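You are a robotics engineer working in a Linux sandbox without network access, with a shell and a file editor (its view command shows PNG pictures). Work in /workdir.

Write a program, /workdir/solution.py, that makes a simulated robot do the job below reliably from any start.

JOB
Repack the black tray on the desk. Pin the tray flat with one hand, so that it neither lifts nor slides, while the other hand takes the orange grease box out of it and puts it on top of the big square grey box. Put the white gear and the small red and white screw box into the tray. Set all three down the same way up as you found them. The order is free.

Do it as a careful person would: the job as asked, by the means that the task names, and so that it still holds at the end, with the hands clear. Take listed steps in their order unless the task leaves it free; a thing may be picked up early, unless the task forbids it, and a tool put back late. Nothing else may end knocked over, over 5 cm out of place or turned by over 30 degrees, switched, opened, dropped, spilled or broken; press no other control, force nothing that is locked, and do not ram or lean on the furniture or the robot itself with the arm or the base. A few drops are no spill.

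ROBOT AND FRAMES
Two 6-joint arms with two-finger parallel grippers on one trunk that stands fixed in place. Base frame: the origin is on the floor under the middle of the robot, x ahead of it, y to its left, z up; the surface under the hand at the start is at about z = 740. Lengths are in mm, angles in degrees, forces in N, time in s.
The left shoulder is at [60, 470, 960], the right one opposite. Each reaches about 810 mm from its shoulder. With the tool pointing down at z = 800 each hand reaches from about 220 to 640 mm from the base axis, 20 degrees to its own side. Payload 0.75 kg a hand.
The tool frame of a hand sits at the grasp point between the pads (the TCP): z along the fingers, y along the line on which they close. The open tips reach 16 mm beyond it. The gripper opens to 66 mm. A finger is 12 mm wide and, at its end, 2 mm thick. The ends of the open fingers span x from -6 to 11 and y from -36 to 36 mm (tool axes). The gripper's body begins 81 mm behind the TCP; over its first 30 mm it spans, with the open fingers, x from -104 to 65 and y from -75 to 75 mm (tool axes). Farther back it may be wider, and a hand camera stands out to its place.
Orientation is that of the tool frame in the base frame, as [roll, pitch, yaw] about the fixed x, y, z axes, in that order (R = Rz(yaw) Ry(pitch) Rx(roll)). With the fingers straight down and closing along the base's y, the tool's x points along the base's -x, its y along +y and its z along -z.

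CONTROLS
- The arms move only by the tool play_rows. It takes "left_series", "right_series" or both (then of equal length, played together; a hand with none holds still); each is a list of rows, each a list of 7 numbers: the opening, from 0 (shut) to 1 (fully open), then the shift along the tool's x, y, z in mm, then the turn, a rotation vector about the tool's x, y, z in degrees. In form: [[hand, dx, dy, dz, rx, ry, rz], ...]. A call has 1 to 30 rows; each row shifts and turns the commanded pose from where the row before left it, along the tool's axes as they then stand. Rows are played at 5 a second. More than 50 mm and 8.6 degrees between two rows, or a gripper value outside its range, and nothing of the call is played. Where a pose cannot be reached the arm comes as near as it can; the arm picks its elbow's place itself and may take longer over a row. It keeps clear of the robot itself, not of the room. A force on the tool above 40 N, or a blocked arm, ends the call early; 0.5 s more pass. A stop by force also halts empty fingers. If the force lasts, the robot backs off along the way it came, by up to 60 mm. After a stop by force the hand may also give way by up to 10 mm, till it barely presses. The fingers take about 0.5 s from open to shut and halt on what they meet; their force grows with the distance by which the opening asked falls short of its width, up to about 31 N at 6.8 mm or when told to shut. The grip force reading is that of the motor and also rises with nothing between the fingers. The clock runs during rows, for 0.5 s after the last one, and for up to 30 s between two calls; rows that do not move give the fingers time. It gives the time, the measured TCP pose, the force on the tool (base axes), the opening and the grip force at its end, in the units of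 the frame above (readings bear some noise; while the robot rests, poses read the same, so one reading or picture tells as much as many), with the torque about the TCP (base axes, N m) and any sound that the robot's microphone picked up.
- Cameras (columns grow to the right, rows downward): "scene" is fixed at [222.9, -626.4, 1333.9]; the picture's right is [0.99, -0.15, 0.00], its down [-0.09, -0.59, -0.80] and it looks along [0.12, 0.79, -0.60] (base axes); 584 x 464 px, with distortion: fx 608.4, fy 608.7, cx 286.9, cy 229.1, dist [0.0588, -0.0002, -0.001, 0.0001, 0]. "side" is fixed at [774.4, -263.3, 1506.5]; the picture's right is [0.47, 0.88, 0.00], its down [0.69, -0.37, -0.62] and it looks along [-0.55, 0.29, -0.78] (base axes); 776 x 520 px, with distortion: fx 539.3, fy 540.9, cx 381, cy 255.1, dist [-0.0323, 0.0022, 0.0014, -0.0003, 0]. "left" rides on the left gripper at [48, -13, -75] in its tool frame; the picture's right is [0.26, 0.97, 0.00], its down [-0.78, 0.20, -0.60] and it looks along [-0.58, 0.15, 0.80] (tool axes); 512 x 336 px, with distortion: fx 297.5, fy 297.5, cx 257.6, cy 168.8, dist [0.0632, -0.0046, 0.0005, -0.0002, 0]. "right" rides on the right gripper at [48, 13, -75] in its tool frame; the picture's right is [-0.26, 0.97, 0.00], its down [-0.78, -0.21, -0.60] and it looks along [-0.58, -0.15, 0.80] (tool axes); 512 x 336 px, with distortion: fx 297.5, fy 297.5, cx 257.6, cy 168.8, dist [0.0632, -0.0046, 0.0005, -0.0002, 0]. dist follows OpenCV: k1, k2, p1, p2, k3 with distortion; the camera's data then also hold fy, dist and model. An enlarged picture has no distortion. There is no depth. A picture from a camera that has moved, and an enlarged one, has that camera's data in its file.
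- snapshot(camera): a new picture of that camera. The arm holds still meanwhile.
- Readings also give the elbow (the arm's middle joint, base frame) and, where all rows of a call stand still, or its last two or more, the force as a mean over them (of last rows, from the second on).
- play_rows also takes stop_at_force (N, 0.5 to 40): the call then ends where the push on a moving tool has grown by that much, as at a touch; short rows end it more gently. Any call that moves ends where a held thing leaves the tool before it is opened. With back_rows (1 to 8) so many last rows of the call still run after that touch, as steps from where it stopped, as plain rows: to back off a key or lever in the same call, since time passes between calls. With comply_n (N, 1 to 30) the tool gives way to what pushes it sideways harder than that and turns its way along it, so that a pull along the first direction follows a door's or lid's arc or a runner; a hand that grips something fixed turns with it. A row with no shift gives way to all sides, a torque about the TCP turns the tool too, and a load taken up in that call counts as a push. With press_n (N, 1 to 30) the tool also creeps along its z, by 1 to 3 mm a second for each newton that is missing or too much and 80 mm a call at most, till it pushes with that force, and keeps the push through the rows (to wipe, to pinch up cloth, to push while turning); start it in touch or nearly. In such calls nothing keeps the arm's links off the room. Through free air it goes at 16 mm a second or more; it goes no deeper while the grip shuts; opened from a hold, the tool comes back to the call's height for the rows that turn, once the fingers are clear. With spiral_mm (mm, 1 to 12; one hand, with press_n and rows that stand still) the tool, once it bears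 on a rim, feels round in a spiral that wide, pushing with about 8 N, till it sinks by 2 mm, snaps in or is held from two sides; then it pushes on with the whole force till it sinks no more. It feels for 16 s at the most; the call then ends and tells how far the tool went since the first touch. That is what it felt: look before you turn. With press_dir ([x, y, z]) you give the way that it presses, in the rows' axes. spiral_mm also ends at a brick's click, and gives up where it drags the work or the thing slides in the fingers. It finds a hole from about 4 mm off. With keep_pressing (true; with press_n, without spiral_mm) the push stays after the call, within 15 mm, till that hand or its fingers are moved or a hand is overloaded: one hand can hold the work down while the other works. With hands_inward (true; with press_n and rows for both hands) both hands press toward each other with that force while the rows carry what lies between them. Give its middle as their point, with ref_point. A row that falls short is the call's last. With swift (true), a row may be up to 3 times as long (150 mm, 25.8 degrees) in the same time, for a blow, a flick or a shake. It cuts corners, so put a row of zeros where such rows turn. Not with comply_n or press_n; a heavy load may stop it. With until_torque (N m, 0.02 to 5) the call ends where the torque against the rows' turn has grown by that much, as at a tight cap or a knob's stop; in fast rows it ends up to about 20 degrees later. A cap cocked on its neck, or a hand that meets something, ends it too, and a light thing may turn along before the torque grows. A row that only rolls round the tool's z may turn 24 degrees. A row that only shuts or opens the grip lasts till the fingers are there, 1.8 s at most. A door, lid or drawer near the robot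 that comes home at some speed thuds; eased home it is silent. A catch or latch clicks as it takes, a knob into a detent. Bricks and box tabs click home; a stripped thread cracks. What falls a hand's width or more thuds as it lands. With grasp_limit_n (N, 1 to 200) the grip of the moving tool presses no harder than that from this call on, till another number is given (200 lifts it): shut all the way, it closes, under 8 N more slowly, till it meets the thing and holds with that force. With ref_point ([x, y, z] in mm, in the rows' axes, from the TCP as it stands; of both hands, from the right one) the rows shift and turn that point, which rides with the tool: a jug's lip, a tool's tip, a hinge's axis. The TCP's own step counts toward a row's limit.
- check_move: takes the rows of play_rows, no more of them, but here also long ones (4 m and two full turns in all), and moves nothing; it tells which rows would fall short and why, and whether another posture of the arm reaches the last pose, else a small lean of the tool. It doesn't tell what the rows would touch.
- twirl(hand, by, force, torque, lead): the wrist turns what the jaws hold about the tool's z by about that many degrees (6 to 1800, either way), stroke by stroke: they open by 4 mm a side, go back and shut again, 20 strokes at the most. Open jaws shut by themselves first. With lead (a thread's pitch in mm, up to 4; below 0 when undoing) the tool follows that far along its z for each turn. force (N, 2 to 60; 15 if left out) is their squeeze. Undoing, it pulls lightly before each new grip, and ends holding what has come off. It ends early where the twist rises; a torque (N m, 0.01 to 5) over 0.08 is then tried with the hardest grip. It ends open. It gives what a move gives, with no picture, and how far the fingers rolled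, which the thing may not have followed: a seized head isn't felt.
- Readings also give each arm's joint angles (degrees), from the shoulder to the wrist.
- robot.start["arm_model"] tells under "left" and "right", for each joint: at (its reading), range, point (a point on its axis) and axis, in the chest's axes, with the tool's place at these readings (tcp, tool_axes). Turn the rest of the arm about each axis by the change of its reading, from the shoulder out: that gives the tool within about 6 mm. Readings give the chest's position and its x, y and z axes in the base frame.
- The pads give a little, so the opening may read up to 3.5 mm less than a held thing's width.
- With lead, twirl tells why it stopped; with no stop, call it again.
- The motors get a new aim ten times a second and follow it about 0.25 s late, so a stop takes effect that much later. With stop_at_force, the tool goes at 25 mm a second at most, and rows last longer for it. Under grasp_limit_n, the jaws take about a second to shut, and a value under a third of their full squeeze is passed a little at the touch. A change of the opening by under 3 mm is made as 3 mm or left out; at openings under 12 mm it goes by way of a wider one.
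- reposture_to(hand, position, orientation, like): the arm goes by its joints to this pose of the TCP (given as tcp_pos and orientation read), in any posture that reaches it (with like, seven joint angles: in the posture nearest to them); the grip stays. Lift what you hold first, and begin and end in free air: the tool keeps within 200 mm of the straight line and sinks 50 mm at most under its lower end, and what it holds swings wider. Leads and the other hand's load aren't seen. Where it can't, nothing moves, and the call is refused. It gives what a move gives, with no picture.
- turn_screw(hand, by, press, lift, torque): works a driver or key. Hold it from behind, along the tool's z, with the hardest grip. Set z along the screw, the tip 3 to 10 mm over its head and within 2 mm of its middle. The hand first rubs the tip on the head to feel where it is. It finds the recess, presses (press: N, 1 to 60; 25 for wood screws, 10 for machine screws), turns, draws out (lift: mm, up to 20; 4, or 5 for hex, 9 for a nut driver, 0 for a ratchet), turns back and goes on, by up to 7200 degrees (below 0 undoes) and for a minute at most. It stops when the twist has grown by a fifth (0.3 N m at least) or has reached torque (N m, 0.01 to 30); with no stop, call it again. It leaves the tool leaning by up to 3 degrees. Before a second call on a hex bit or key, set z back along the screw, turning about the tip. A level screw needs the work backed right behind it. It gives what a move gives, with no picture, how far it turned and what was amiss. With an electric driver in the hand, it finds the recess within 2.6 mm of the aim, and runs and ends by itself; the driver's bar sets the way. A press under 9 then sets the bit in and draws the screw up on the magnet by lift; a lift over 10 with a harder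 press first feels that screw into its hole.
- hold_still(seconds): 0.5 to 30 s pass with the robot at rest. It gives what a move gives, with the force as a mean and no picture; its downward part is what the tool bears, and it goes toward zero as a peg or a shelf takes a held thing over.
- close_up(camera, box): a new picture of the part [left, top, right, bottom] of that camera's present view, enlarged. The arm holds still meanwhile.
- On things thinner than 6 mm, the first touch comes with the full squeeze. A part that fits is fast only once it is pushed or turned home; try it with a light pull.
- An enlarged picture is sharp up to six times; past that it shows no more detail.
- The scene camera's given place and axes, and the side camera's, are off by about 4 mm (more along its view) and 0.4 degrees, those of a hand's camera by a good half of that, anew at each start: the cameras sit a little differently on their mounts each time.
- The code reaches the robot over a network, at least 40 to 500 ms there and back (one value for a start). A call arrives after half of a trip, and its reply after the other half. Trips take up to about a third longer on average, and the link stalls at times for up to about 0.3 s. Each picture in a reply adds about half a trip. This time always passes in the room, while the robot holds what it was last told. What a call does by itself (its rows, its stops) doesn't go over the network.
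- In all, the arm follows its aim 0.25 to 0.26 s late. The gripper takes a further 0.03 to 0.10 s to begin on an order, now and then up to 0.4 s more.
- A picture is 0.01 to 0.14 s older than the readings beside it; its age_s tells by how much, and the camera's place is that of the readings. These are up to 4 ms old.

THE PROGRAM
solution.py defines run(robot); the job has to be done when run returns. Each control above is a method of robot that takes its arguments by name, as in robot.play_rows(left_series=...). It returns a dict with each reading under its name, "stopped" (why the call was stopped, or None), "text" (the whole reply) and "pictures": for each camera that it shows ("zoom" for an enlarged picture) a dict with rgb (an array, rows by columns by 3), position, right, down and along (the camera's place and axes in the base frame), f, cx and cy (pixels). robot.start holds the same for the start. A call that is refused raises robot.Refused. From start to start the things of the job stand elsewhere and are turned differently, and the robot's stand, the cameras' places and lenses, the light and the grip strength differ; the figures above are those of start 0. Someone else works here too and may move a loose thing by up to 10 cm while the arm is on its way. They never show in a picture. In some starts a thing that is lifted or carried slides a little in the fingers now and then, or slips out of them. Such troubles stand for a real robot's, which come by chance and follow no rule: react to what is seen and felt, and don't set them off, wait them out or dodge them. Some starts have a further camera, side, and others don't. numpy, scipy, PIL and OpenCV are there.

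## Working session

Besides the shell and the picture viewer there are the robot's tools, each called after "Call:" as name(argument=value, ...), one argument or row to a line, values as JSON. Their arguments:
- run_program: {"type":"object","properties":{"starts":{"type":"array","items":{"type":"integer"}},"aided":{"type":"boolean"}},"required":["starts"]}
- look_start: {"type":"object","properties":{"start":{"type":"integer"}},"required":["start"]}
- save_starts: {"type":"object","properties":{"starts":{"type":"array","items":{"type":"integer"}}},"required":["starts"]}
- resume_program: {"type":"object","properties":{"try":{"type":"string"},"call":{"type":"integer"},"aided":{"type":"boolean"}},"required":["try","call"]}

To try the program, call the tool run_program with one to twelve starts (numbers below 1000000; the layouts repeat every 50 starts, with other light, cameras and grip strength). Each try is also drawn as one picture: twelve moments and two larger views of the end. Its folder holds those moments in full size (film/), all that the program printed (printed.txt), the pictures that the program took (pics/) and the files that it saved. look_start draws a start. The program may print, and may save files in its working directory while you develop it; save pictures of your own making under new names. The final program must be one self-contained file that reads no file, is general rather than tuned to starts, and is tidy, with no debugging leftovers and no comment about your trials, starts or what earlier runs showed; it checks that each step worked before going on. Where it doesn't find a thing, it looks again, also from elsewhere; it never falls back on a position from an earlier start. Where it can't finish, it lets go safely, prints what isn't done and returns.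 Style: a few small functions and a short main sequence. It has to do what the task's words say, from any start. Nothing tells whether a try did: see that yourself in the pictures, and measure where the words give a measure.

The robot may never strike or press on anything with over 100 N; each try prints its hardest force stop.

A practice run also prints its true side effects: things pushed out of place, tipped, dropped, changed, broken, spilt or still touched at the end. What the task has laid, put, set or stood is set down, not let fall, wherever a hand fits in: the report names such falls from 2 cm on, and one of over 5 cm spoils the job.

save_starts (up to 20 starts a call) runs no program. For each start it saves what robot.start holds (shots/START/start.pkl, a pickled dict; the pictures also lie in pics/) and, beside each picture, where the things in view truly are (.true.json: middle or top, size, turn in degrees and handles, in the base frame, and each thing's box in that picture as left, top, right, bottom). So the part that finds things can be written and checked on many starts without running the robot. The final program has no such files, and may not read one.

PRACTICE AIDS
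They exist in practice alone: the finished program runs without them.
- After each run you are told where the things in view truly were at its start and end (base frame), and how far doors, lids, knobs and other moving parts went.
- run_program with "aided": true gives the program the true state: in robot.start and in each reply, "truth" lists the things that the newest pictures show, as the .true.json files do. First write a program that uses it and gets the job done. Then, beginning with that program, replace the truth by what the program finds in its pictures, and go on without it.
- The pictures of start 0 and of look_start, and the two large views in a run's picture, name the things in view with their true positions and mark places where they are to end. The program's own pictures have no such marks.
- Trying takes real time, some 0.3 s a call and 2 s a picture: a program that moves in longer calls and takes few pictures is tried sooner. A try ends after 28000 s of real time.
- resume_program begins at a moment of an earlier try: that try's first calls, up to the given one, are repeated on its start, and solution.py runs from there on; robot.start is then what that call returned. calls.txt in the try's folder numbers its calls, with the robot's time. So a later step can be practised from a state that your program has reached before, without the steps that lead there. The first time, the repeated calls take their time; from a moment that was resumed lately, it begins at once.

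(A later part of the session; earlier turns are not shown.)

Call:
run_program(
  starts=[436,438,440,441,442,444,448,449,405,447,400,429],
)

```text
start 436: the program ran to its end; ended at 207 s after 97 calls; force stops 0; side effects: none; picture: runs/029_start436/film.png
truly, at the start (base frame, mm): tool tray middle [540.0, 117.0, 756.0], turned -90.0 degrees; grease box middle [530.0, 55.0, 761.0], turned -90.0 degrees; hotend box middle [325.0, 104.0, 760.0], turned 61.0 degrees; printed gear middle [338.0, -146.0, 753.0], turned 179.0 degrees; tool tray top [540.0, 117.0, 744.0], turned -90.0 degrees; screw box middle [335.0, -45.0, 755.0], turned 169.0 degrees; printer door middle [475.0, 410.0, 1046.0], turned to -0.0 degrees (shut 0.0, open 115.0); printer stop button middle [473.0, 405.0, 821.0], slid to -0.0 (shut 0.0, open 3.0); printer start button middle [473.0, 445.0, 821.0], slid to -0.0 (shut 0.0, open 3.0); bodkin middle [500.0, -14.0, 747.0], turned 5.0 degrees; printer model dial middle [463.0, 510.0, 818.0], turned to -60.0 degrees (shut -60.0, open 60.0); build plate middle [644.0, 425.0, 916.0], turned -90.0 degrees; ruler middle [580.0, -55.0, 745.0], turned -86.0 degrees; decanter middle [735.0, 76.0, 999.0], turned -75.0 degrees; printer heated bed middle [677.0, 425.0, 908.0], slid to -0.0 (shut 0.0, open 252.0); whisky glass middle [699.0, 46.0, 799.0], turned -90.0 degrees
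truly, at the end (base frame, mm): tool tray middle [547.0, 118.0, 756.0], turned -88.0 degrees; grease box middle [324.0, 103.0, 797.0], turned -74.0 degrees; hotend box middle [325.0, 104.0, 760.0], turned 61.0 degrees; printed gear middle [572.0, 72.0, 754.0], turned -167.0 degrees; tool tray top [547.0, 118.0, 744.0], turned -88.0 degrees; screw box middle [529.0, 151.0, 756.0], turned -151.0 degrees; printer door middle [475.0, 410.0, 1046.0], turned to -0.0 degrees (shut 0.0, open 115.0); printer stop button middle [473.0, 405.0, 821.0], slid to -0.0 (shut 0.0, open 3.0); printer start button middle [473.0, 445.0, 821.0], slid to -0.0 (shut 0.0, open 3.0); printer model dial middle [463.0, 510.0, 818.0], turned to -60.0 degrees (shut -60.0, open 60.0); printer power switch middle [469.0, 575.0, 819.0], turned to -18.0 degrees (shut -18.0, open 18.0); build plate middle [644.0, 425.0, 916.0], turned -90.0 degrees
truly, parts that move: printer door turns from 0 (shut) to 115 (open) degrees: -0 at the start, -0 to -0 on the way, -0 at the end; printer stop button slides from 0 (shut) to 3 (open) mm: -0 at the start, -0 to -0 on the way, -0 at the end; printer start button slides from 0 (shut) to 3 (open) mm: -0 at the start, -0 to -0 on the way, -0 at the end; printer model dial turns from -60 (shut) to 60 (open) degrees: -60 at the start, -60 to -60 on the way, -60 at the end; printer heated bed slides from 0 (shut) to 252 (open) mm: -0 at the start, -0 to -0 on the way, -0 at the end; desk vise crank turns from 0 (shut) to 360 (open) degrees: 0 at the start, 0 to 0.1 on the way, 0.1 at the end; printer power switch turns from -18 (shut) to 18 (open) degrees: -18 at the start, -18 to -18 on the way, -18 at the end; desk vise cam lever turns from 0 (shut) to 70 (open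) degrees: -0 at the start, -0 to -0 on the way, -0 at the end

start 438: the program ran to its end; ended at 165 s after 93 calls; force stops 0; side effects: none; picture: runs/029_start438/film.png
truly, at the start (base frame, mm): tool tray middle [490.0, 167.0, 756.0], turned -90.0 degrees; grease box middle [480.0, 105.0, 761.0], turned -90.0 degrees; hotend box middle [319.0, 131.0, 760.0], turned -89.0 degrees; printed gear middle [438.0, -68.0, 753.0], turned 40.0 degrees; tool tray top [490.0, 167.0, 744.0], turned -90.0 degrees; screw box middle [263.0, -22.0, 755.0], turned -68.0 degrees; printer door middle [425.0, 460.0, 1046.0], turned to 0.0 degrees (shut 0.0, open 115.0); bodkin middle [450.0, 36.0, 747.0], turned 5.0 degrees; printer stop button middle [424.0, 455.0, 821.0], slid to -0.0 (shut 0.0, open 3.0); desk vise crank middle [610.0, -274.0, 933.0], turned to 0.0 degrees (shut 0.0, open 360.0); ruler middle [530.0, -5.0, 745.0], turned -86.0 degrees; printer start button middle [424.0, 495.0, 821.0], slid to -0.0 (shut 0.0, open 3.0); build plate middle [594.0, 475.0, 916.0], turned -90.0 degrees; desk vise cam lever middle [626.0, -307.0, 904.0], turned to -0.0 degrees (shut 0.0, open 70.0); decanter middle [685.0, 126.0, 999.0], turned -75.0 degrees; filament tube middle [600.0, 268.0, 1297.0]
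truly, at the end (base frame, mm): tool tray middle [492.0, 164.0, 756.0], turned -89.0 degrees; grease box middle [320.0, 132.0, 797.0], turned -90.0 degrees; hotend box middle [319.0, 131.0, 760.0], turned -89.0 degrees; printed gear middle [520.0, 117.0, 754.0], turned 41.0 degrees; tool tray top [492.0, 164.0, 744.0], turned -89.0 degrees; screw box middle [482.0, 202.0, 756.0], turned -91.0 degrees; printer door middle [425.0, 460.0, 1046.0], turned to 0.0 degrees (shut 0.0, open 115.0); plush cat middle [387.0, -511.0, 853.0], turned -90.0 degrees; bodkin middle [450.0, 36.0, 747.0], turned 5.0 degrees
truly, parts that move: printer door turns from 0 (shut) to 115 (open) degrees: 0 at the start, 0 to 0 on the way, 0 at the end; printer stop button slides from 0 (shut) to 3 (open) mm: -0 at the start, -0 to -0 on the way, -0 at the end; desk vise crank turns from 0 (shut) to 360 (open) degrees: 0 at the start, 0 to 0 on the way, 0 at the end; printer start button slides from 0 (shut) to 3 (open) mm: -0 at the start, -0 to -0 on the way, -0 at the end; desk vise cam lever turns from 0 (shut) to 70 (open) degrees: -0 at the start, -0 to -0 on the way, -0 at the end; printer model dial turns from -60 (shut) to 60 (open) degrees: -60 at the start, -60 to -60 on the way, -60 at the end; printer heated bed slides from 0 (shut) to 252 (open) mm: -0 at the start, -0 to -0 on the way, -0 at the end; salt lamp button slides from 0 (shut) to 3 (open) mm: -0 at the start, -0 to -0 on the way, -0 at the end

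start 440: the program ran to its end; ended at 279 s after 126 calls; force stops 0; side effects: none; picture: runs/029_start440/film.png
truly, at the start (base frame, mm): tool tray middle [540.0, 117.0, 756.0], turned -90.0 degrees; grease box middle [530.0, 55.0, 761.0], turned -90.0 degrees; hotend box middle [354.0, 269.0, 760.0], turned -67.0 degrees; printed gear middle [427.0, -145.0, 753.0], turned -76.0 degrees; tool tray top [540.0, 117.0, 744.0], turned -90.0 degrees; screw box middle [300.0, -92.0, 755.0], turned 101.0 degrees; printer door middle [475.0, 410.0, 1046.0], turned to 0.0 degrees (shut 0.0, open 115.0); printer stop button middle [473.0, 405.0, 821.0], slid to -0.0 (shut 0.0, open 3.0); printer start button middle [473.0, 445.0, 821.0], slid to -0.0 (shut 0.0, open 3.0); bodkin middle [500.0, -14.0, 747.0], turned 5.0 degrees; build plate middle [644.0, 425.0, 916.0], turned -90.0 degrees; printer model dial middle [463.0, 510.0, 818.0], turned to -60.0 degrees (shut -60.0, open 60.0); ruler middle [580.0, -55.0, 745.0], turned -86.0 degrees; printer heated bed middle [677.0, 425.0, 908.0], slid to -0.0 (shut 0.0, open 252.0); desk vise crank middle [660.0, -324.0, 933.0], turned to 0.0 degrees (shut 0.0, open 360.0); decanter middle [735.0, 76.0, 999.0], turned -75.0 degrees
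truly, at the end (base frame, mm): tool tray middle [541.0, 116.0, 756.0], turned -90.0 degrees; grease box middle [353.0, 264.0, 797.0], turned -22.0 degrees; hotend box middle [354.0, 269.0, 760.0], turned -67.0 degrees; printed gear middle [545.0, 63.0, 754.0], turned -169.0 degrees; tool tray top [541.0, 116.0, 744.0], turned -90.0 degrees; screw box middle [531.0, 141.0, 756.0], turned -150.0 degrees; printer door middle [475.0, 410.0, 1046.0], turned to 0.0 degrees (shut 0.0, open 115.0); printer stop button middle [473.0, 405.0, 821.0], slid to -0.0 (shut 0.0, open 3.0); printer start button middle [473.0, 445.0, 821.0], slid to -0.0 (shut 0.0, open 3.0); printer model dial middle [463.0, 510.0, 818.0], turned to -60.0 degrees (shut -60.0, open 60.0); build plate middle [644.0, 425.0, 916.0], turned -90.0 degrees
truly, parts that move: printer door turns from 0 (shut) to 115 (open) degrees: 0 at the start, 0 to 0 on the way, 0 at the end; printer stop button slides from 0 (shut) to 3 (open) mm: -0 at the start, -0 to -0 on the way, -0 at the end; printer start button slides from 0 (shut) to 3 (open) mm: -0 at the start, -0 to -0 on the way, -0 at the end; printer model dial turns from -60 (shut) to 60 (open) degrees: -60 at the start, -60 to -60 on the way, -60 at the end; printer heated bed slides from 0 (shut) to 252 (open) mm: -0 at the start, -0 to -0 on the way, -0 at the end; desk vise crank turns from 0 (shut) to 360 (open) degrees: 0 at the start, 0 to 0 on the way, 0 at the end; printer power switch turns from -18 (shut) to 18 (open) degrees: -18 at the start, -18 to -18 on the way, -18 at the end; desk vise cam lever turns from 0 (shut) to 70 (open) degrees: -0 at the start, -0 to -0 on the way, -0 at the end
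the gear is not under the right hand

start 441: the program ran to its end; ended at 259 s after 139 calls; force stops 0; side effects: none; picture: runs/029_start441/film.png
truly, at the start (base frame, mm): tool tray middle [540.0, 117.0, 756.0], turned -90.0 degrees; grease box middle [530.0, 55.0, 761.0], turned -90.0 degrees; hotend box middle [363.0, 265.0, 760.0], turned -23.0 degrees; printed gear middle [420.0, -142.0, 753.0], turned -156.0 degrees; tool tray top [540.0, 117.0, 744.0], turned -90.0 degrees; screw box middle [360.0, -50.0, 755.0], turned -96.0 degrees; printer door middle [475.0, 410.0, 1046.0], turned to 0.0 degrees (shut 0.0, open 115.0); bodkin middle [500.0, -14.0, 747.0], turned 5.0 degrees; feeder fourth feed button middle [558.0, 290.0, 1331.0], slid to -0.0 (shut 0.0, open 3.0); feeder third feed button middle [558.0, 330.0, 1331.0], slid to -0.0 (shut 0.0, open 3.0); ruler middle [580.0, -55.0, 745.0], turned -86.0 degrees; build plate middle [644.0, 425.0, 916.0], turned -90.0 degrees; desk vise crank middle [660.0, -324.0, 933.0], turned to 0.0 degrees (shut 0.0, open 360.0); filament tube middle [650.0, 218.0, 1297.0]; printer heated bed middle [677.0, 425.0, 908.0], slid to -0.0 (shut 0.0, open 252.0); decanter stopper middle [735.0, 78.0, 1104.0], turned -75.0 degrees
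truly, at the end (base frame, mm): tool tray middle [540.0, 116.0, 756.0], turned -90.0 degrees; grease box middle [367.0, 266.0, 797.0], turned -69.0 degrees; hotend box middle [365.0, 264.0, 760.0], turned -23.0 degrees; printed gear middle [543.0, 67.0, 754.0], turned -169.0 degrees; tool tray top [540.0, 116.0, 744.0], turned -90.0 degrees; screw box middle [529.0, 154.0, 756.0], turned 30.0 degrees; printer door middle [475.0, 410.0, 1046.0], turned to 0.0 degrees (shut 0.0, open 115.0); feeder fourth feed button middle [558.0, 290.0, 1331.0], slid to -0.0 (shut 0.0, open 3.0); feeder third feed button middle [558.0, 330.0, 1331.0], slid to -0.0 (shut 0.0, open 3.0)
truly, parts that move: printer door turns from 0 (shut) to 115 (open) degrees: 0 at the start, 0 to 0 on the way, 0 at the end; feeder fourth feed button slides from 0 (shut) to 3 (open) mm: -0 at the start, -0 to -0 on the way, -0 at the end; feeder third feed button slides from 0 (shut) to 3 (open) mm: -0 at the start, -0 to -0 on the way, -0 at the end; desk vise crank turns from 0 (shut) to 360 (open) degrees: 0 at the start, 0 to 0 on the way, 0 at the end; printer heated bed slides from 0 (shut) to 252 (open) mm: -0 at the start, -0 to -0 on the way, -0 at the end; printer power switch turns from -18 (shut) to 18 (open) degrees: -18 at the start, -18 to -18 on the way, -18 at the end; desk vise cam lever turns from 0 (shut) to 70 (open) degrees: -0 at the start, -0 to -0 on the way, -0 at the end; salt lamp button slides from 0 (shut) to 3 (open) mm: -0 at the start, -0 to -0 on the way, -0 at the end
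the grease box is not under the left hand

start 442: the program ran to its end; ended at 222 s after 118 calls; force stops 0; side effects: none; picture: runs/029_start442/film.png
truly, at the start (base frame, mm): tool tray middle [490.0, 117.0, 756.0], turned -90.0 degrees; grease box middle [480.0, 55.0, 761.0], turned -90.0 degrees; hotend box middle [311.0, 90.0, 760.0], turned -180.0 degrees; printed gear middle [345.0, -157.0, 753.0], turned 147.0 degrees; tool tray top [490.0, 117.0, 744.0], turned -90.0 degrees; screw box middle [303.0, -52.0, 755.0], turned -97.0 degrees; printer door middle [425.0, 410.0, 1046.0], turned to 0.0 degrees (shut 0.0, open 115.0); bodkin middle [450.0, -14.0, 747.0], turned 5.0 degrees; printer stop button middle [423.0, 405.0, 821.0], slid to -0.0 (shut 0.0, open 3.0); printer start button middle [423.0, 445.0, 821.0], slid to -0.0 (shut 0.0, open 3.0); ruler middle [530.0, -55.0, 745.0], turned -86.0 degrees; build plate middle [594.0, 425.0, 916.0], turned -90.0 degrees; desk vise crank middle [610.0, -324.0, 933.0], turned to 0.0 degrees (shut 0.0, open 360.0); decanter stopper middle [685.0, 78.0, 1104.0], turned -75.0 degrees; decanter middle [685.0, 76.0, 999.0], turned -75.0 degrees; printer heated bed middle [627.0, 425.0, 908.0], slid to -0.0 (shut 0.0, open 252.0)
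truly, at the end (base frame, mm): tool tray middle [498.0, 116.0, 756.0], turned -89.0 degrees; grease box middle [314.0, 87.0, 797.0], turned -45.0 degrees; hotend box middle [311.0, 90.0, 760.0], turned 180.0 degrees; printed gear middle [489.0, 70.0, 754.0], turned 162.0 degrees; tool tray top [498.0, 116.0, 744.0], turned -89.0 degrees; screw box middle [490.0, 150.0, 756.0], turned 30.0 degrees; printer door middle [425.0, 410.0, 1046.0], turned to 0.0 degrees (shut 0.0, open 115.0); printer stop button middle [423.0, 405.0, 821.0], slid to -0.0 (shut 0.0, open 3.0); printer start button middle [423.0, 445.0, 821.0], slid to -0.0 (shut 0.0, open 3.0); printer model dial middle [413.0, 510.0, 818.0], turned to -60.0 degrees (shut -60.0, open 60.0); printer power switch middle [419.0, 575.0, 819.0], turned to -18.0 degrees (shut -18.0, open 18.0); printer heated bed middle [627.0, 425.0, 908.0], slid to -0.0 (shut 0.0, open 252.0); plush cat middle [387.0, -561.0, 853.0], turned -90.0 degrees
truly, parts that move: printer door turns from 0 (shut) to 115 (open) degrees: 0 at the start, 0 to 0 on the way, 0 at the end; printer stop button slides from 0 (shut) to 3 (open) mm: -0 at the start, -0 to -0 on the way, -0 at the end; printer start button slides from 0 (shut) to 3 (open) mm: -0 at the start, -0 to -0 on the way, -0 at the end; desk vise crank turns from 0 (shut) to 360 (open) degrees: 0 at the start, 0 to 0 on the way, 0 at the end; printer heated bed slides from 0 (shut) to 252 (open) mm: -0 at the start, -0 to -0 on the way, -0 at the end; printer model dial turns from -60 (shut) to 60 (open) degrees: -60 at the start, -60 to -60 on the way, -60 at the end; salt lamp button slides from 0 (shut) to 3 (open) mm: -0 at the start, -0 to -0 on the way, -0 at the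 end; printer power switch turns from -18 (shut) to 18 (open) degrees: -18 at the start, -18 to -18 on the way, -18 at the end

start 444: the program ran to its end; ended at 185 s after 91 calls; force stops 0; side effects: none; picture: runs/029_start444/film.png
truly, at the start (base frame, mm): tool tray middle [478.0, 125.0, 756.0], turned -87.0 degrees; grease box middle [471.0, 62.0, 761.0], turned -87.0 degrees; hotend box middle [297.0, 180.0, 760.0], turned 72.0 degrees; printed gear middle [394.0, -116.0, 753.0], turned 180.0 degrees; tool tray top [478.0, 125.0, 744.0], turned -87.0 degrees; screw box middle [267.0, -25.0, 755.0], turned -146.0 degrees; bodkin middle [450.0, -14.0, 747.0], turned 5.0 degrees; ruler middle [530.0, -55.0, 745.0], turned -86.0 degrees; printer door middle [425.0, 410.0, 1046.0], turned to 0.0 degrees (shut 0.0, open 115.0); decanter middle [685.0, 76.0, 999.0], turned -75.0 degrees; whisky glass middle [649.0, 46.0, 799.0], turned -90.0 degrees; printer stop button middle [424.0, 405.0, 821.0], slid to -0.0 (shut 0.0, open 3.0); whisky stand middle [685.0, 76.0, 822.0], turned -90.0 degrees; decanter stopper middle [685.0, 78.0, 1104.0], turned -75.0 degrees; feeder fourth feed button middle [508.0, 290.0, 1331.0], slid to -0.0 (shut 0.0, open 3.0); printer start button middle [424.0, 445.0, 821.0], slid to -0.0 (shut 0.0, open 3.0)
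truly, at the end (base frame, mm): tool tray middle [473.0, 119.0, 756.0], turned -89.0 degrees; grease box middle [292.0, 176.0, 797.0], turned -109.0 degrees; hotend box middle [299.0, 178.0, 760.0], turned 73.0 degrees; printed gear middle [501.0, 77.0, 754.0], turned 180.0 degrees; tool tray top [473.0, 119.0, 744.0], turned -89.0 degrees; screw box middle [459.0, 160.0, 756.0], turned 92.0 degrees; printer door middle [425.0, 410.0, 1046.0], turned to 0.0 degrees (shut 0.0, open 115.0); printer model dial middle [413.0, 510.0, 818.0], turned to -60.0 degrees (shut -60.0, open 60.0); build plate middle [594.0, 425.0, 916.0], turned -90.0 degrees; feeder fourth feed button middle [508.0, 290.0, 1331.0], slid to -0.0 (shut 0.0, open 3.0); printer heated bed middle [627.0, 425.0, 908.0], slid to -0.0 (shut 0.0, open 252.0); plush cat middle [387.0, -561.0, 853.0], turned -90.0 degrees
truly, parts that move: printer door turns from 0 (shut) to 115 (open) degrees: 0 at the start, 0 to 0 on the way, 0 at the end; printer stop button slides from 0 (shut) to 3 (open) mm: -0 at the start, -0 to -0 on the way, -0 at the end; feeder fourth feed button slides from 0 (shut) to 3 (open) mm: -0 at the start, -0 to -0 on the way, -0 at the end; printer start button slides from 0 (shut) to 3 (open) mm: -0 at the start, -0 to -0 on the way, -0 at the end; printer model dial turns from -60 (shut) to 60 (open) degrees: -60 at the start, -60 to -60 on the way, -60 at the end; printer heated bed slides from 0 (shut) to 252 (open) mm: -0 at the start, -0 to -0 on the way, -0 at the end; desk vise crank turns from 0 (shut) to 360 (open) degrees: 0 at the start, 0 to 0 on the way, 0 at the end; salt lamp button slides from 0 (shut) to 3 (open) mm: -0 at the start, -0 to -0 on the way, -0 at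 the end

start 448: the program ran to its end; ended at 221 s after 115 calls; force stops 0; side effects: none; picture: runs/029_start448/film.png
truly, at the start (base frame, mm): tool tray middle [490.0, 117.0, 756.0], turned -90.0 degrees; grease box middle [480.0, 55.0, 761.0], turned -90.0 degrees; hotend box middle [306.0, 121.0, 760.0], turned -137.0 degrees; printed gear middle [309.0, -137.0, 753.0], turned 110.0 degrees; tool tray top [490.0, 117.0, 744.0], turned -90.0 degrees; screw box middle [337.0, -46.0, 755.0], turned 123.0 degrees; bodkin middle [450.0, -14.0, 747.0], turned 5.0 degrees; printer door middle [425.0, 410.0, 1046.0], turned to 0.0 degrees (shut 0.0, open 115.0); ruler middle [530.0, -55.0, 745.0], turned -86.0 degrees; desk vise middle [617.0, -365.0, 845.0], turned 10.0 degrees; plush cat middle [387.0, -561.0, 853.0], turned -90.0 degrees; whisky glass middle [649.0, 46.0, 799.0], turned -90.0 degrees; decanter middle [685.0, 76.0, 999.0], turned -75.0 degrees; filament tube middle [600.0, 218.0, 1297.0]; decanter stopper middle [685.0, 78.0, 1104.0], turned -75.0 degrees; salt lamp button middle [722.0, -125.0, 749.0], slid to -0.0 (shut 0.0, open 3.0)
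truly, at the end (base frame, mm): tool tray middle [492.0, 119.0, 756.0], turned -89.0 degrees; grease box middle [305.0, 117.0, 797.0], turned -95.0 degrees; hotend box middle [307.0, 121.0, 760.0], turned -137.0 degrees; printed gear middle [530.0, 71.0, 754.0], turned 131.0 degrees; tool tray top [492.0, 119.0, 744.0], turned -89.0 degrees; screw box middle [484.0, 142.0, 756.0], turned -150.0 degrees; printer door middle [425.0, 410.0, 1046.0], turned to 0.0 degrees (shut 0.0, open 115.0); printer model dial middle [413.0, 510.0, 818.0], turned to -60.0 degrees (shut -60.0, open 60.0); plush cat middle [387.0, -561.0, 853.0], turned -90.0 degrees
truly, parts that move: printer door turns from 0 (shut) to 115 (open) degrees: 0 at the start, 0 to 0 on the way, 0 at the end; salt lamp button slides from 0 (shut) to 3 (open) mm: -0 at the start, -0 to -0 on the way, -0 at the end; printer model dial turns from -60 (shut) to 60 (open) degrees: -60 at the start, -60 to -60 on the way, -60 at the end; printer heated bed slides from 0 (shut) to 252 (open) mm: -0 at the start, -0 to -0 on the way, -0 at the end
the screw box is not under the left hand
stopped in row 5 (left hand): the held thing left the tool; the commanded pose is now the measured one

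start 449: the program ran to its end; ended at 243 s after 123 calls; force stops 0; side effects: none; picture: runs/029_start449/film.png
truly, at the start (base frame, mm): tool tray middle [490.0, 117.0, 756.0], turned -90.0 degrees; grease box middle [480.0, 55.0, 761.0], turned -90.0 degrees; hotend box middle [313.0, 179.0, 760.0], turned 98.0 degrees; printed gear middle [376.0, -121.0, 753.0], turned -14.0 degrees; tool tray top [490.0, 117.0, 744.0], turned -90.0 degrees; screw box middle [253.0, -44.0, 755.0], turned 89.0 degrees; printer door middle [425.0, 410.0, 1046.0], turned to 0.0 degrees (shut 0.0, open 115.0); bodkin middle [450.0, -14.0, 747.0], turned 5.0 degrees; printer stop button middle [424.0, 405.0, 821.0], slid to -0.0 (shut 0.0, open 3.0); ruler middle [530.0, -55.0, 745.0], turned -86.0 degrees; printer start button middle [424.0, 445.0, 821.0], slid to -0.0 (shut 0.0, open 3.0); build plate middle [594.0, 425.0, 916.0], turned -90.0 degrees; decanter middle [685.0, 76.0, 999.0], turned -75.0 degrees; decanter stopper middle [685.0, 78.0, 1104.0], turned -75.0 degrees; printer heated bed middle [627.0, 425.0, 908.0], slid to -0.0 (shut 0.0, open 252.0); printer model dial middle [413.0, 510.0, 818.0], turned to -60.0 degrees (shut -60.0, open 60.0)
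truly, at the end (base frame, mm): tool tray middle [488.0, 112.0, 756.0], turned -91.0 degrees; grease box middle [314.0, 178.0, 797.0], turned -127.0 degrees; hotend box middle [314.0, 178.0, 760.0], turned 98.0 degrees; printed gear middle [501.0, 66.0, 754.0], turned 57.0 degrees; tool tray top [488.0, 112.0, 744.0], turned -91.0 degrees; screw box middle [476.0, 136.0, 756.0], turned -150.0 degrees; printer door middle [425.0, 410.0, 1046.0], turned to 0.0 degrees (shut 0.0, open 115.0); printer stop button middle [424.0, 405.0, 821.0], slid to -0.0 (shut 0.0, open 3.0); printer start button middle [424.0, 445.0, 821.0], slid to -0.0 (shut 0.0, open 3.0); printer model dial middle [413.0, 510.0, 818.0], turned to -60.0 degrees (shut -60.0, open 60.0); printer power switch middle [419.0, 575.0, 819.0], turned to -18.0 degrees (shut -18.0, open 18.0); build plate middle [594.0, 425.0, 916.0], turned -90.0 degrees; printer heated bed middle [627.0, 425.0, 908.0], slid to -0.0 (shut 0.0, open 252.0); plush cat middle [387.0, -561.0, 853.0], turned -90.0 degrees
truly, parts that move: printer door turns from 0 (shut) to 115 (open) degrees: 0 at the start, 0 to 0 on the way, 0 at the end; printer stop button slides from 0 (shut) to 3 (open) mm: -0 at the start, -0 to -0 on the way, -0 at the end; printer start button slides from 0 (shut) to 3 (open) mm: -0 at the start, -0 to -0 on the way, -0 at the end; printer heated bed slides from 0 (shut) to 252 (open) mm: -0 at the start, -0 to -0 on the way, -0 at the end; printer model dial turns from -60 (shut) to 60 (open) degrees: -60 at the start, -60 to -60 on the way, -60 at the end; printer power switch turns from -18 (shut) to 18 (open) degrees: -18 at the start, -18 to -18 on the way, -18 at the end; desk vise crank turns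 from 0 (shut) to 360 (open) degrees: 0 at the start, 0 to 0 on the way, 0 at the end; salt lamp button slides from 0 (shut) to 3 (open) mm: -0 at the start, -0 to -0 on the way, -0 at the end

start 405: the program ran to its end; ended at 318 s after 151 calls; force stops 0; side effects: none; picture: runs/029_start405/film.png
truly, at the start (base frame, mm): tool tray middle [540.0, 67.0, 756.0], turned -90.0 degrees; grease box middle [530.0, 5.0, 761.0], turned -90.0 degrees; hotend box middle [339.0, 222.0, 760.0], turned 157.0 degrees; printed gear middle [354.0, -190.0, 753.0], turned -139.0 degrees; tool tray top [540.0, 67.0, 744.0], turned -90.0 degrees; screw box middle [308.0, -99.0, 755.0], turned -144.0 degrees; printer door middle [475.0, 360.0, 1046.0], turned to 0.0 degrees (shut 0.0, open 115.0); printer stop button middle [474.0, 355.0, 821.0], slid to -0.0 (shut 0.0, open 3.0); bodkin middle [500.0, -64.0, 747.0], turned 5.0 degrees; printer start button middle [474.0, 395.0, 821.0], slid to -0.0 (shut 0.0, open 3.0); ruler middle [580.0, -105.0, 745.0], turned -86.0 degrees; build plate middle [644.0, 375.0, 916.0], turned -90.0 degrees; decanter middle [735.0, 26.0, 999.0], turned -75.0 degrees; desk vise crank middle [660.0, -374.0, 933.0], turned to 0.0 degrees (shut 0.0, open 360.0); decanter stopper middle [735.0, 28.0, 1104.0], turned -75.0 degrees; printer heated bed middle [677.0, 375.0, 908.0], slid to -0.0 (shut 0.0, open 252.0)
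truly, at the end (base frame, mm): tool tray middle [540.0, 67.0, 756.0], turned -90.0 degrees; grease box middle [340.0, 218.0, 797.0], turned -69.0 degrees; hotend box middle [340.0, 221.0, 760.0], turned 157.0 degrees; printed gear middle [576.0, 32.0, 754.0], turned 162.0 degrees; tool tray top [540.0, 67.0, 744.0], turned -90.0 degrees; screw box middle [521.0, 92.0, 756.0], turned 1.0 degrees; printer door middle [475.0, 360.0, 1046.0], turned to 0.0 degrees (shut 0.0, open 115.0); printer stop button middle [474.0, 355.0, 821.0], slid to -0.0 (shut 0.0, open 3.0); printer start button middle [474.0, 395.0, 821.0], slid to -0.0 (shut 0.0, open 3.0); build plate middle [644.0, 375.0, 916.0], turned -90.0 degrees
truly, parts that move: printer door turns from 0 (shut) to 115 (open) degrees: 0 at the start, 0 to 0 on the way, 0 at the end; printer stop button slides from 0 (shut) to 3 (open) mm: -0 at the start, -0 to -0 on the way, -0 at the end; printer start button slides from 0 (shut) to 3 (open) mm: -0 at the start, -0 to -0 on the way, -0 at the end; desk vise crank turns from 0 (shut) to 360 (open) degrees: 0 at the start, 0 to 0 on the way, 0 at the end; printer heated bed slides from 0 (shut) to 252 (open) mm: -0 at the start, -0 to -0 on the way, -0 at the end; left drawer unit top drawer slides from 0 (shut) to 413 (open) mm: 0 at the start, 0 to 0 on the way, 0 at the end; salt lamp button slides from 0 (shut) to 3 (open) mm: -0 at the start, -0 to -0 on the way, -0 at the end; printer power switch turns from -18 (shut) to 18 (open) degrees: -18 at the start, -18 to -18 on the way, -18 at the end
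the screw box is not under the left hand

start 447: the program ran to its end; ended at 208 s after 115 calls; force stops 0; side effects: none; picture: runs/029_start447/film.png
truly, at the start (base frame, mm): tool tray middle [520.0, 65.0, 756.0], turned 1.0 degrees; grease box middle [582.0, 56.0, 761.0], turned 1.0 degrees; hotend box middle [324.0, 82.0, 760.0], turned 14.0 degrees; printed gear middle [368.0, -176.0, 753.0], turned -15.0 degrees; tool tray top [520.0, 65.0, 744.0], turned 1.0 degrees; screw box middle [342.0, -95.0, 755.0], turned -98.0 degrees; printer door middle [475.0, 360.0, 1046.0], turned to 0.0 degrees (shut 0.0, open 115.0); bodkin middle [500.0, -64.0, 747.0], turned 5.0 degrees; ruler middle [580.0, -105.0, 745.0], turned -86.0 degrees; desk vise crank middle [660.0, -374.0, 933.0], turned to 0.0 degrees (shut 0.0, open 360.0); desk vise cam lever middle [676.0, -407.0, 904.0], turned to -0.0 degrees (shut 0.0, open 70.0); plush cat middle [437.0, -611.0, 853.0], turned -90.0 degrees; decanter middle [735.0, 26.0, 999.0], turned -75.0 degrees; printer heated bed middle [677.0, 375.0, 908.0], slid to -0.0 (shut 0.0, open 252.0); desk vise middle [667.0, -415.0, 845.0], turned 10.0 degrees; whisky glass middle [699.0, -4.0, 799.0], turned -90.0 degrees
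truly, at the end (base frame, mm): tool tray middle [521.0, 64.0, 756.0], turned 1.0 degrees; grease box middle [322.0, 85.0, 797.0], turned -32.0 degrees; hotend box middle [324.0, 81.0, 760.0], turned 14.0 degrees; printed gear middle [559.0, 33.0, 754.0], turned -3.0 degrees; tool tray top [521.0, 64.0, 744.0], turned 1.0 degrees; screw box middle [499.0, 83.0, 756.0], turned 15.0 degrees; printer door middle [475.0, 360.0, 1046.0], turned to 0.0 degrees (shut 0.0, open 115.0); printer model dial middle [463.0, 460.0, 818.0], turned to -60.0 degrees (shut -60.0, open 60.0); printer power switch middle [469.0, 525.0, 819.0], turned to -18.0 degrees (shut -18.0, open 18.0)
truly, parts that move: printer door turns from 0 (shut) to 115 (open) degrees: 0 at the start, 0 to 0 on the way, 0 at the end; desk vise crank turns from 0 (shut) to 360 (open) degrees: 0 at the start, 0 to 0 on the way, 0 at the end; desk vise cam lever turns from 0 (shut) to 70 (open) degrees: -0 at the start, -0 to -0 on the way, -0 at the end; printer heated bed slides from 0 (shut) to 252 (open) mm: -0 at the start, -0 to -0 on the way, -0 at the end; salt lamp button slides from 0 (shut) to 3 (open) mm: -0 at the start, -0 to -0 on the way, -0 at the end; printer model dial turns from -60 (shut) to 60 (open) degrees: -60 at the start, -60 to -60 on the way, -60 at the end; printer power switch turns from -18 (shut) to 18 (open) degrees: -18 at the start, -18 to -18 on the way, -18 at the end

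start 400: the program ran to its end; ended at 212 s after 116 calls; force stops 0; side effects: none; picture: runs/029_start400/film.png
truly, at the start (base frame, mm): tool tray middle [540.0, 67.0, 756.0], turned -90.0 degrees; grease box middle [530.0, 5.0, 761.0], turned -90.0 degrees; hotend box middle [317.0, 184.0, 760.0], turned 16.0 degrees; printed gear middle [346.0, -185.0, 753.0], turned -116.0 degrees; tool tray top [540.0, 67.0, 744.0], turned -90.0 degrees; screw box middle [318.0, -84.0, 755.0], turned 142.0 degrees; printer door middle [475.0, 360.0, 1046.0], turned to 0.0 degrees (shut 0.0, open 115.0); bodkin middle [500.0, -64.0, 747.0], turned 5.0 degrees; printer stop button middle [474.0, 355.0, 821.0], slid to -0.0 (shut 0.0, open 3.0); ruler middle [580.0, -105.0, 745.0], turned -86.0 degrees; printer start button middle [474.0, 395.0, 821.0], slid to -0.0 (shut 0.0, open 3.0); desk vise crank middle [660.0, -374.0, 933.0], turned to 0.0 degrees (shut 0.0, open 360.0); feeder fourth feed button middle [558.0, 240.0, 1331.0], slid to -0.0 (shut 0.0, open 3.0); decanter middle [735.0, 26.0, 999.0], turned -75.0 degrees; printer model dial middle [463.0, 460.0, 818.0], turned to -60.0 degrees (shut -60.0, open 60.0); build plate middle [644.0, 375.0, 916.0], turned -90.0 degrees
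truly, at the end (base frame, mm): tool tray middle [540.0, 67.0, 756.0], turned -90.0 degrees; grease box middle [317.0, 186.0, 797.0], turned -75.0 degrees; hotend box middle [318.0, 183.0, 760.0], turned 15.0 degrees; printed gear middle [547.0, 18.0, 754.0], turned -124.0 degrees; tool tray top [540.0, 67.0, 744.0], turned -90.0 degrees; screw box middle [534.0, 101.0, 756.0], turned -166.0 degrees; printer door middle [475.0, 360.0, 1046.0], turned to 0.0 degrees (shut 0.0, open 115.0); printer stop button middle [474.0, 355.0, 821.0], slid to -0.0 (shut 0.0, open 3.0); printer start button middle [474.0, 395.0, 821.0], slid to -0.0 (shut 0.0, open 3.0); printer model dial middle [463.0, 460.0, 818.0], turned to -60.0 degrees (shut -60.0, open 60.0); printer power switch middle [469.0, 525.0, 819.0], turned to -18.0 degrees (shut -18.0, open 18.0); build plate middle [644.0, 375.0, 916.0], turned -90.0 degrees; feeder second feed button middle [558.0, 320.0, 1331.0], slid to -0.0 (shut 0.0, open 3.0); feeder third feed button middle [558.0, 280.0, 1331.0], slid to -0.0 (shut 0.0, open 3.0); feeder first feed button middle [558.0, 360.0, 1331.0], slid to -0.0 (shut 0.0, open 3.0); feeder fourth feed button middle [558.0, 240.0, 1331.0], slid to -0.0 (shut 0.0, open 3.0)
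truly, parts that move: printer door turns from 0 (shut) to 115 (open) degrees: 0 at the start, 0 to 0 on the way, 0 at the end; printer stop button slides from 0 (shut) to 3 (open) mm: -0 at the start, -0 to -0 on the way, -0 at the end; printer start button slides from 0 (shut) to 3 (open) mm: -0 at the start, -0 to -0 on the way, -0 at the end; desk vise crank turns from 0 (shut) to 360 (open) degrees: 0 at the start, 0 to 0 on the way, 0 at the end; feeder fourth feed button slides from 0 (shut) to 3 (open) mm: -0 at the start, -0 to -0 on the way, -0 at the end; printer model dial turns from -60 (shut) to 60 (open) degrees: -60 at the start, -60 to -60 on the way, -60 at the end; printer power switch turns from -18 (shut) to 18 (open) degrees: -18 at the start, -18 to -18 on the way, -18 at the end; feeder third feed button slides from 0 (shut) to 3 (open) mm: -0 at the start, -0 to -0 on the way, -0 at the end

start 429: the program ran to its end; ended at 192 s after 105 calls; force stops 0; side effects: none; picture: runs/029_start429/film.png
truly, at the start (base frame, mm): tool tray middle [490.0, 167.0, 756.0], turned -90.0 degrees; grease box middle [480.0, 105.0, 761.0], turned -90.0 degrees; hotend box middle [285.0, 323.0, 760.0], turned -43.0 degrees; printed gear middle [377.0, -88.0, 753.0], turned -166.0 degrees; tool tray top [490.0, 167.0, 744.0], turned -90.0 degrees; screw box middle [281.0, -1.0, 755.0], turned 26.0 degrees; bodkin middle [450.0, 36.0, 747.0], turned 5.0 degrees; printer door middle [425.0, 460.0, 1046.0], turned to 0.0 degrees (shut 0.0, open 115.0); ruler middle [530.0, -5.0, 745.0], turned -86.0 degrees; printer stop button middle [423.0, 455.0, 821.0], slid to -0.0 (shut 0.0, open 3.0); desk vise crank middle [610.0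, -274.0, 933.0], turned to 0.0 degrees (shut 0.0, open 360.0); decanter middle [685.0, 126.0, 999.0], turned -75.0 degrees; whisky glass middle [649.0, 96.0, 799.0], turned -90.0 degrees; decanter stopper middle [685.0, 128.0, 1104.0], turned -75.0 degrees; whisky stand middle [685.0, 126.0, 822.0], turned -90.0 degrees; build plate middle [594.0, 475.0, 916.0], turned -90.0 degrees
truly, at the end (base frame, mm): tool tray middle [493.0, 166.0, 756.0], turned -90.0 degrees; grease box middle [283.0, 320.0, 797.0], turned 2.0 degrees; hotend box middle [285.0, 323.0, 760.0], turned -43.0 degrees; printed gear middle [525.0, 119.0, 754.0], turned -141.0 degrees; tool tray top [493.0, 166.0, 744.0], turned -90.0 degrees; screw box middle [484.0, 203.0, 756.0], turned -90.0 degrees; printer door middle [425.0, 460.0, 1046.0], turned to 0.0 degrees (shut 0.0, open 115.0); printer stop button middle [423.0, 455.0, 821.0], slid to -0.0 (shut 0.0, open 3.0); plush cat middle [387.0, -511.0, 853.0], turned -90.0 degrees; build plate middle [594.0, 475.0, 916.0], turned -90.0 degrees; bodkin middle [450.0, 36.0, 747.0], turned 5.0 degrees; printer heated bed middle [627.0, 475.0, 908.0], slid to -0.0 (shut 0.0, open 252.0)
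truly, parts that move: printer door turns from 0 (shut) to 115 (open) degrees: 0 at the start, 0 to 0 on the way, 0 at the end; printer stop button slides from 0 (shut) to 3 (open) mm: -0 at the start, -0 to -0 on the way, -0 at the end; desk vise crank turns from 0 (shut) to 360 (open) degrees: 0 at the start, 0 to 0 on the way, 0 at the end; printer heated bed slides from 0 (shut) to 252 (open) mm: -0 at the start, -0 to -0 on the way, -0 at the end; salt lamp button slides from 0 (shut) to 3 (open) mm: -0 at the start, -0 to -0 on the way, -0 at the end; printer start button slides from 0 (shut) to 3 (open) mm: -0 at the start, -0 to -0 on the way, -0 at the end
stopped in row 6 (left hand): the held thing left the tool; the commanded pose is now the measured one
```

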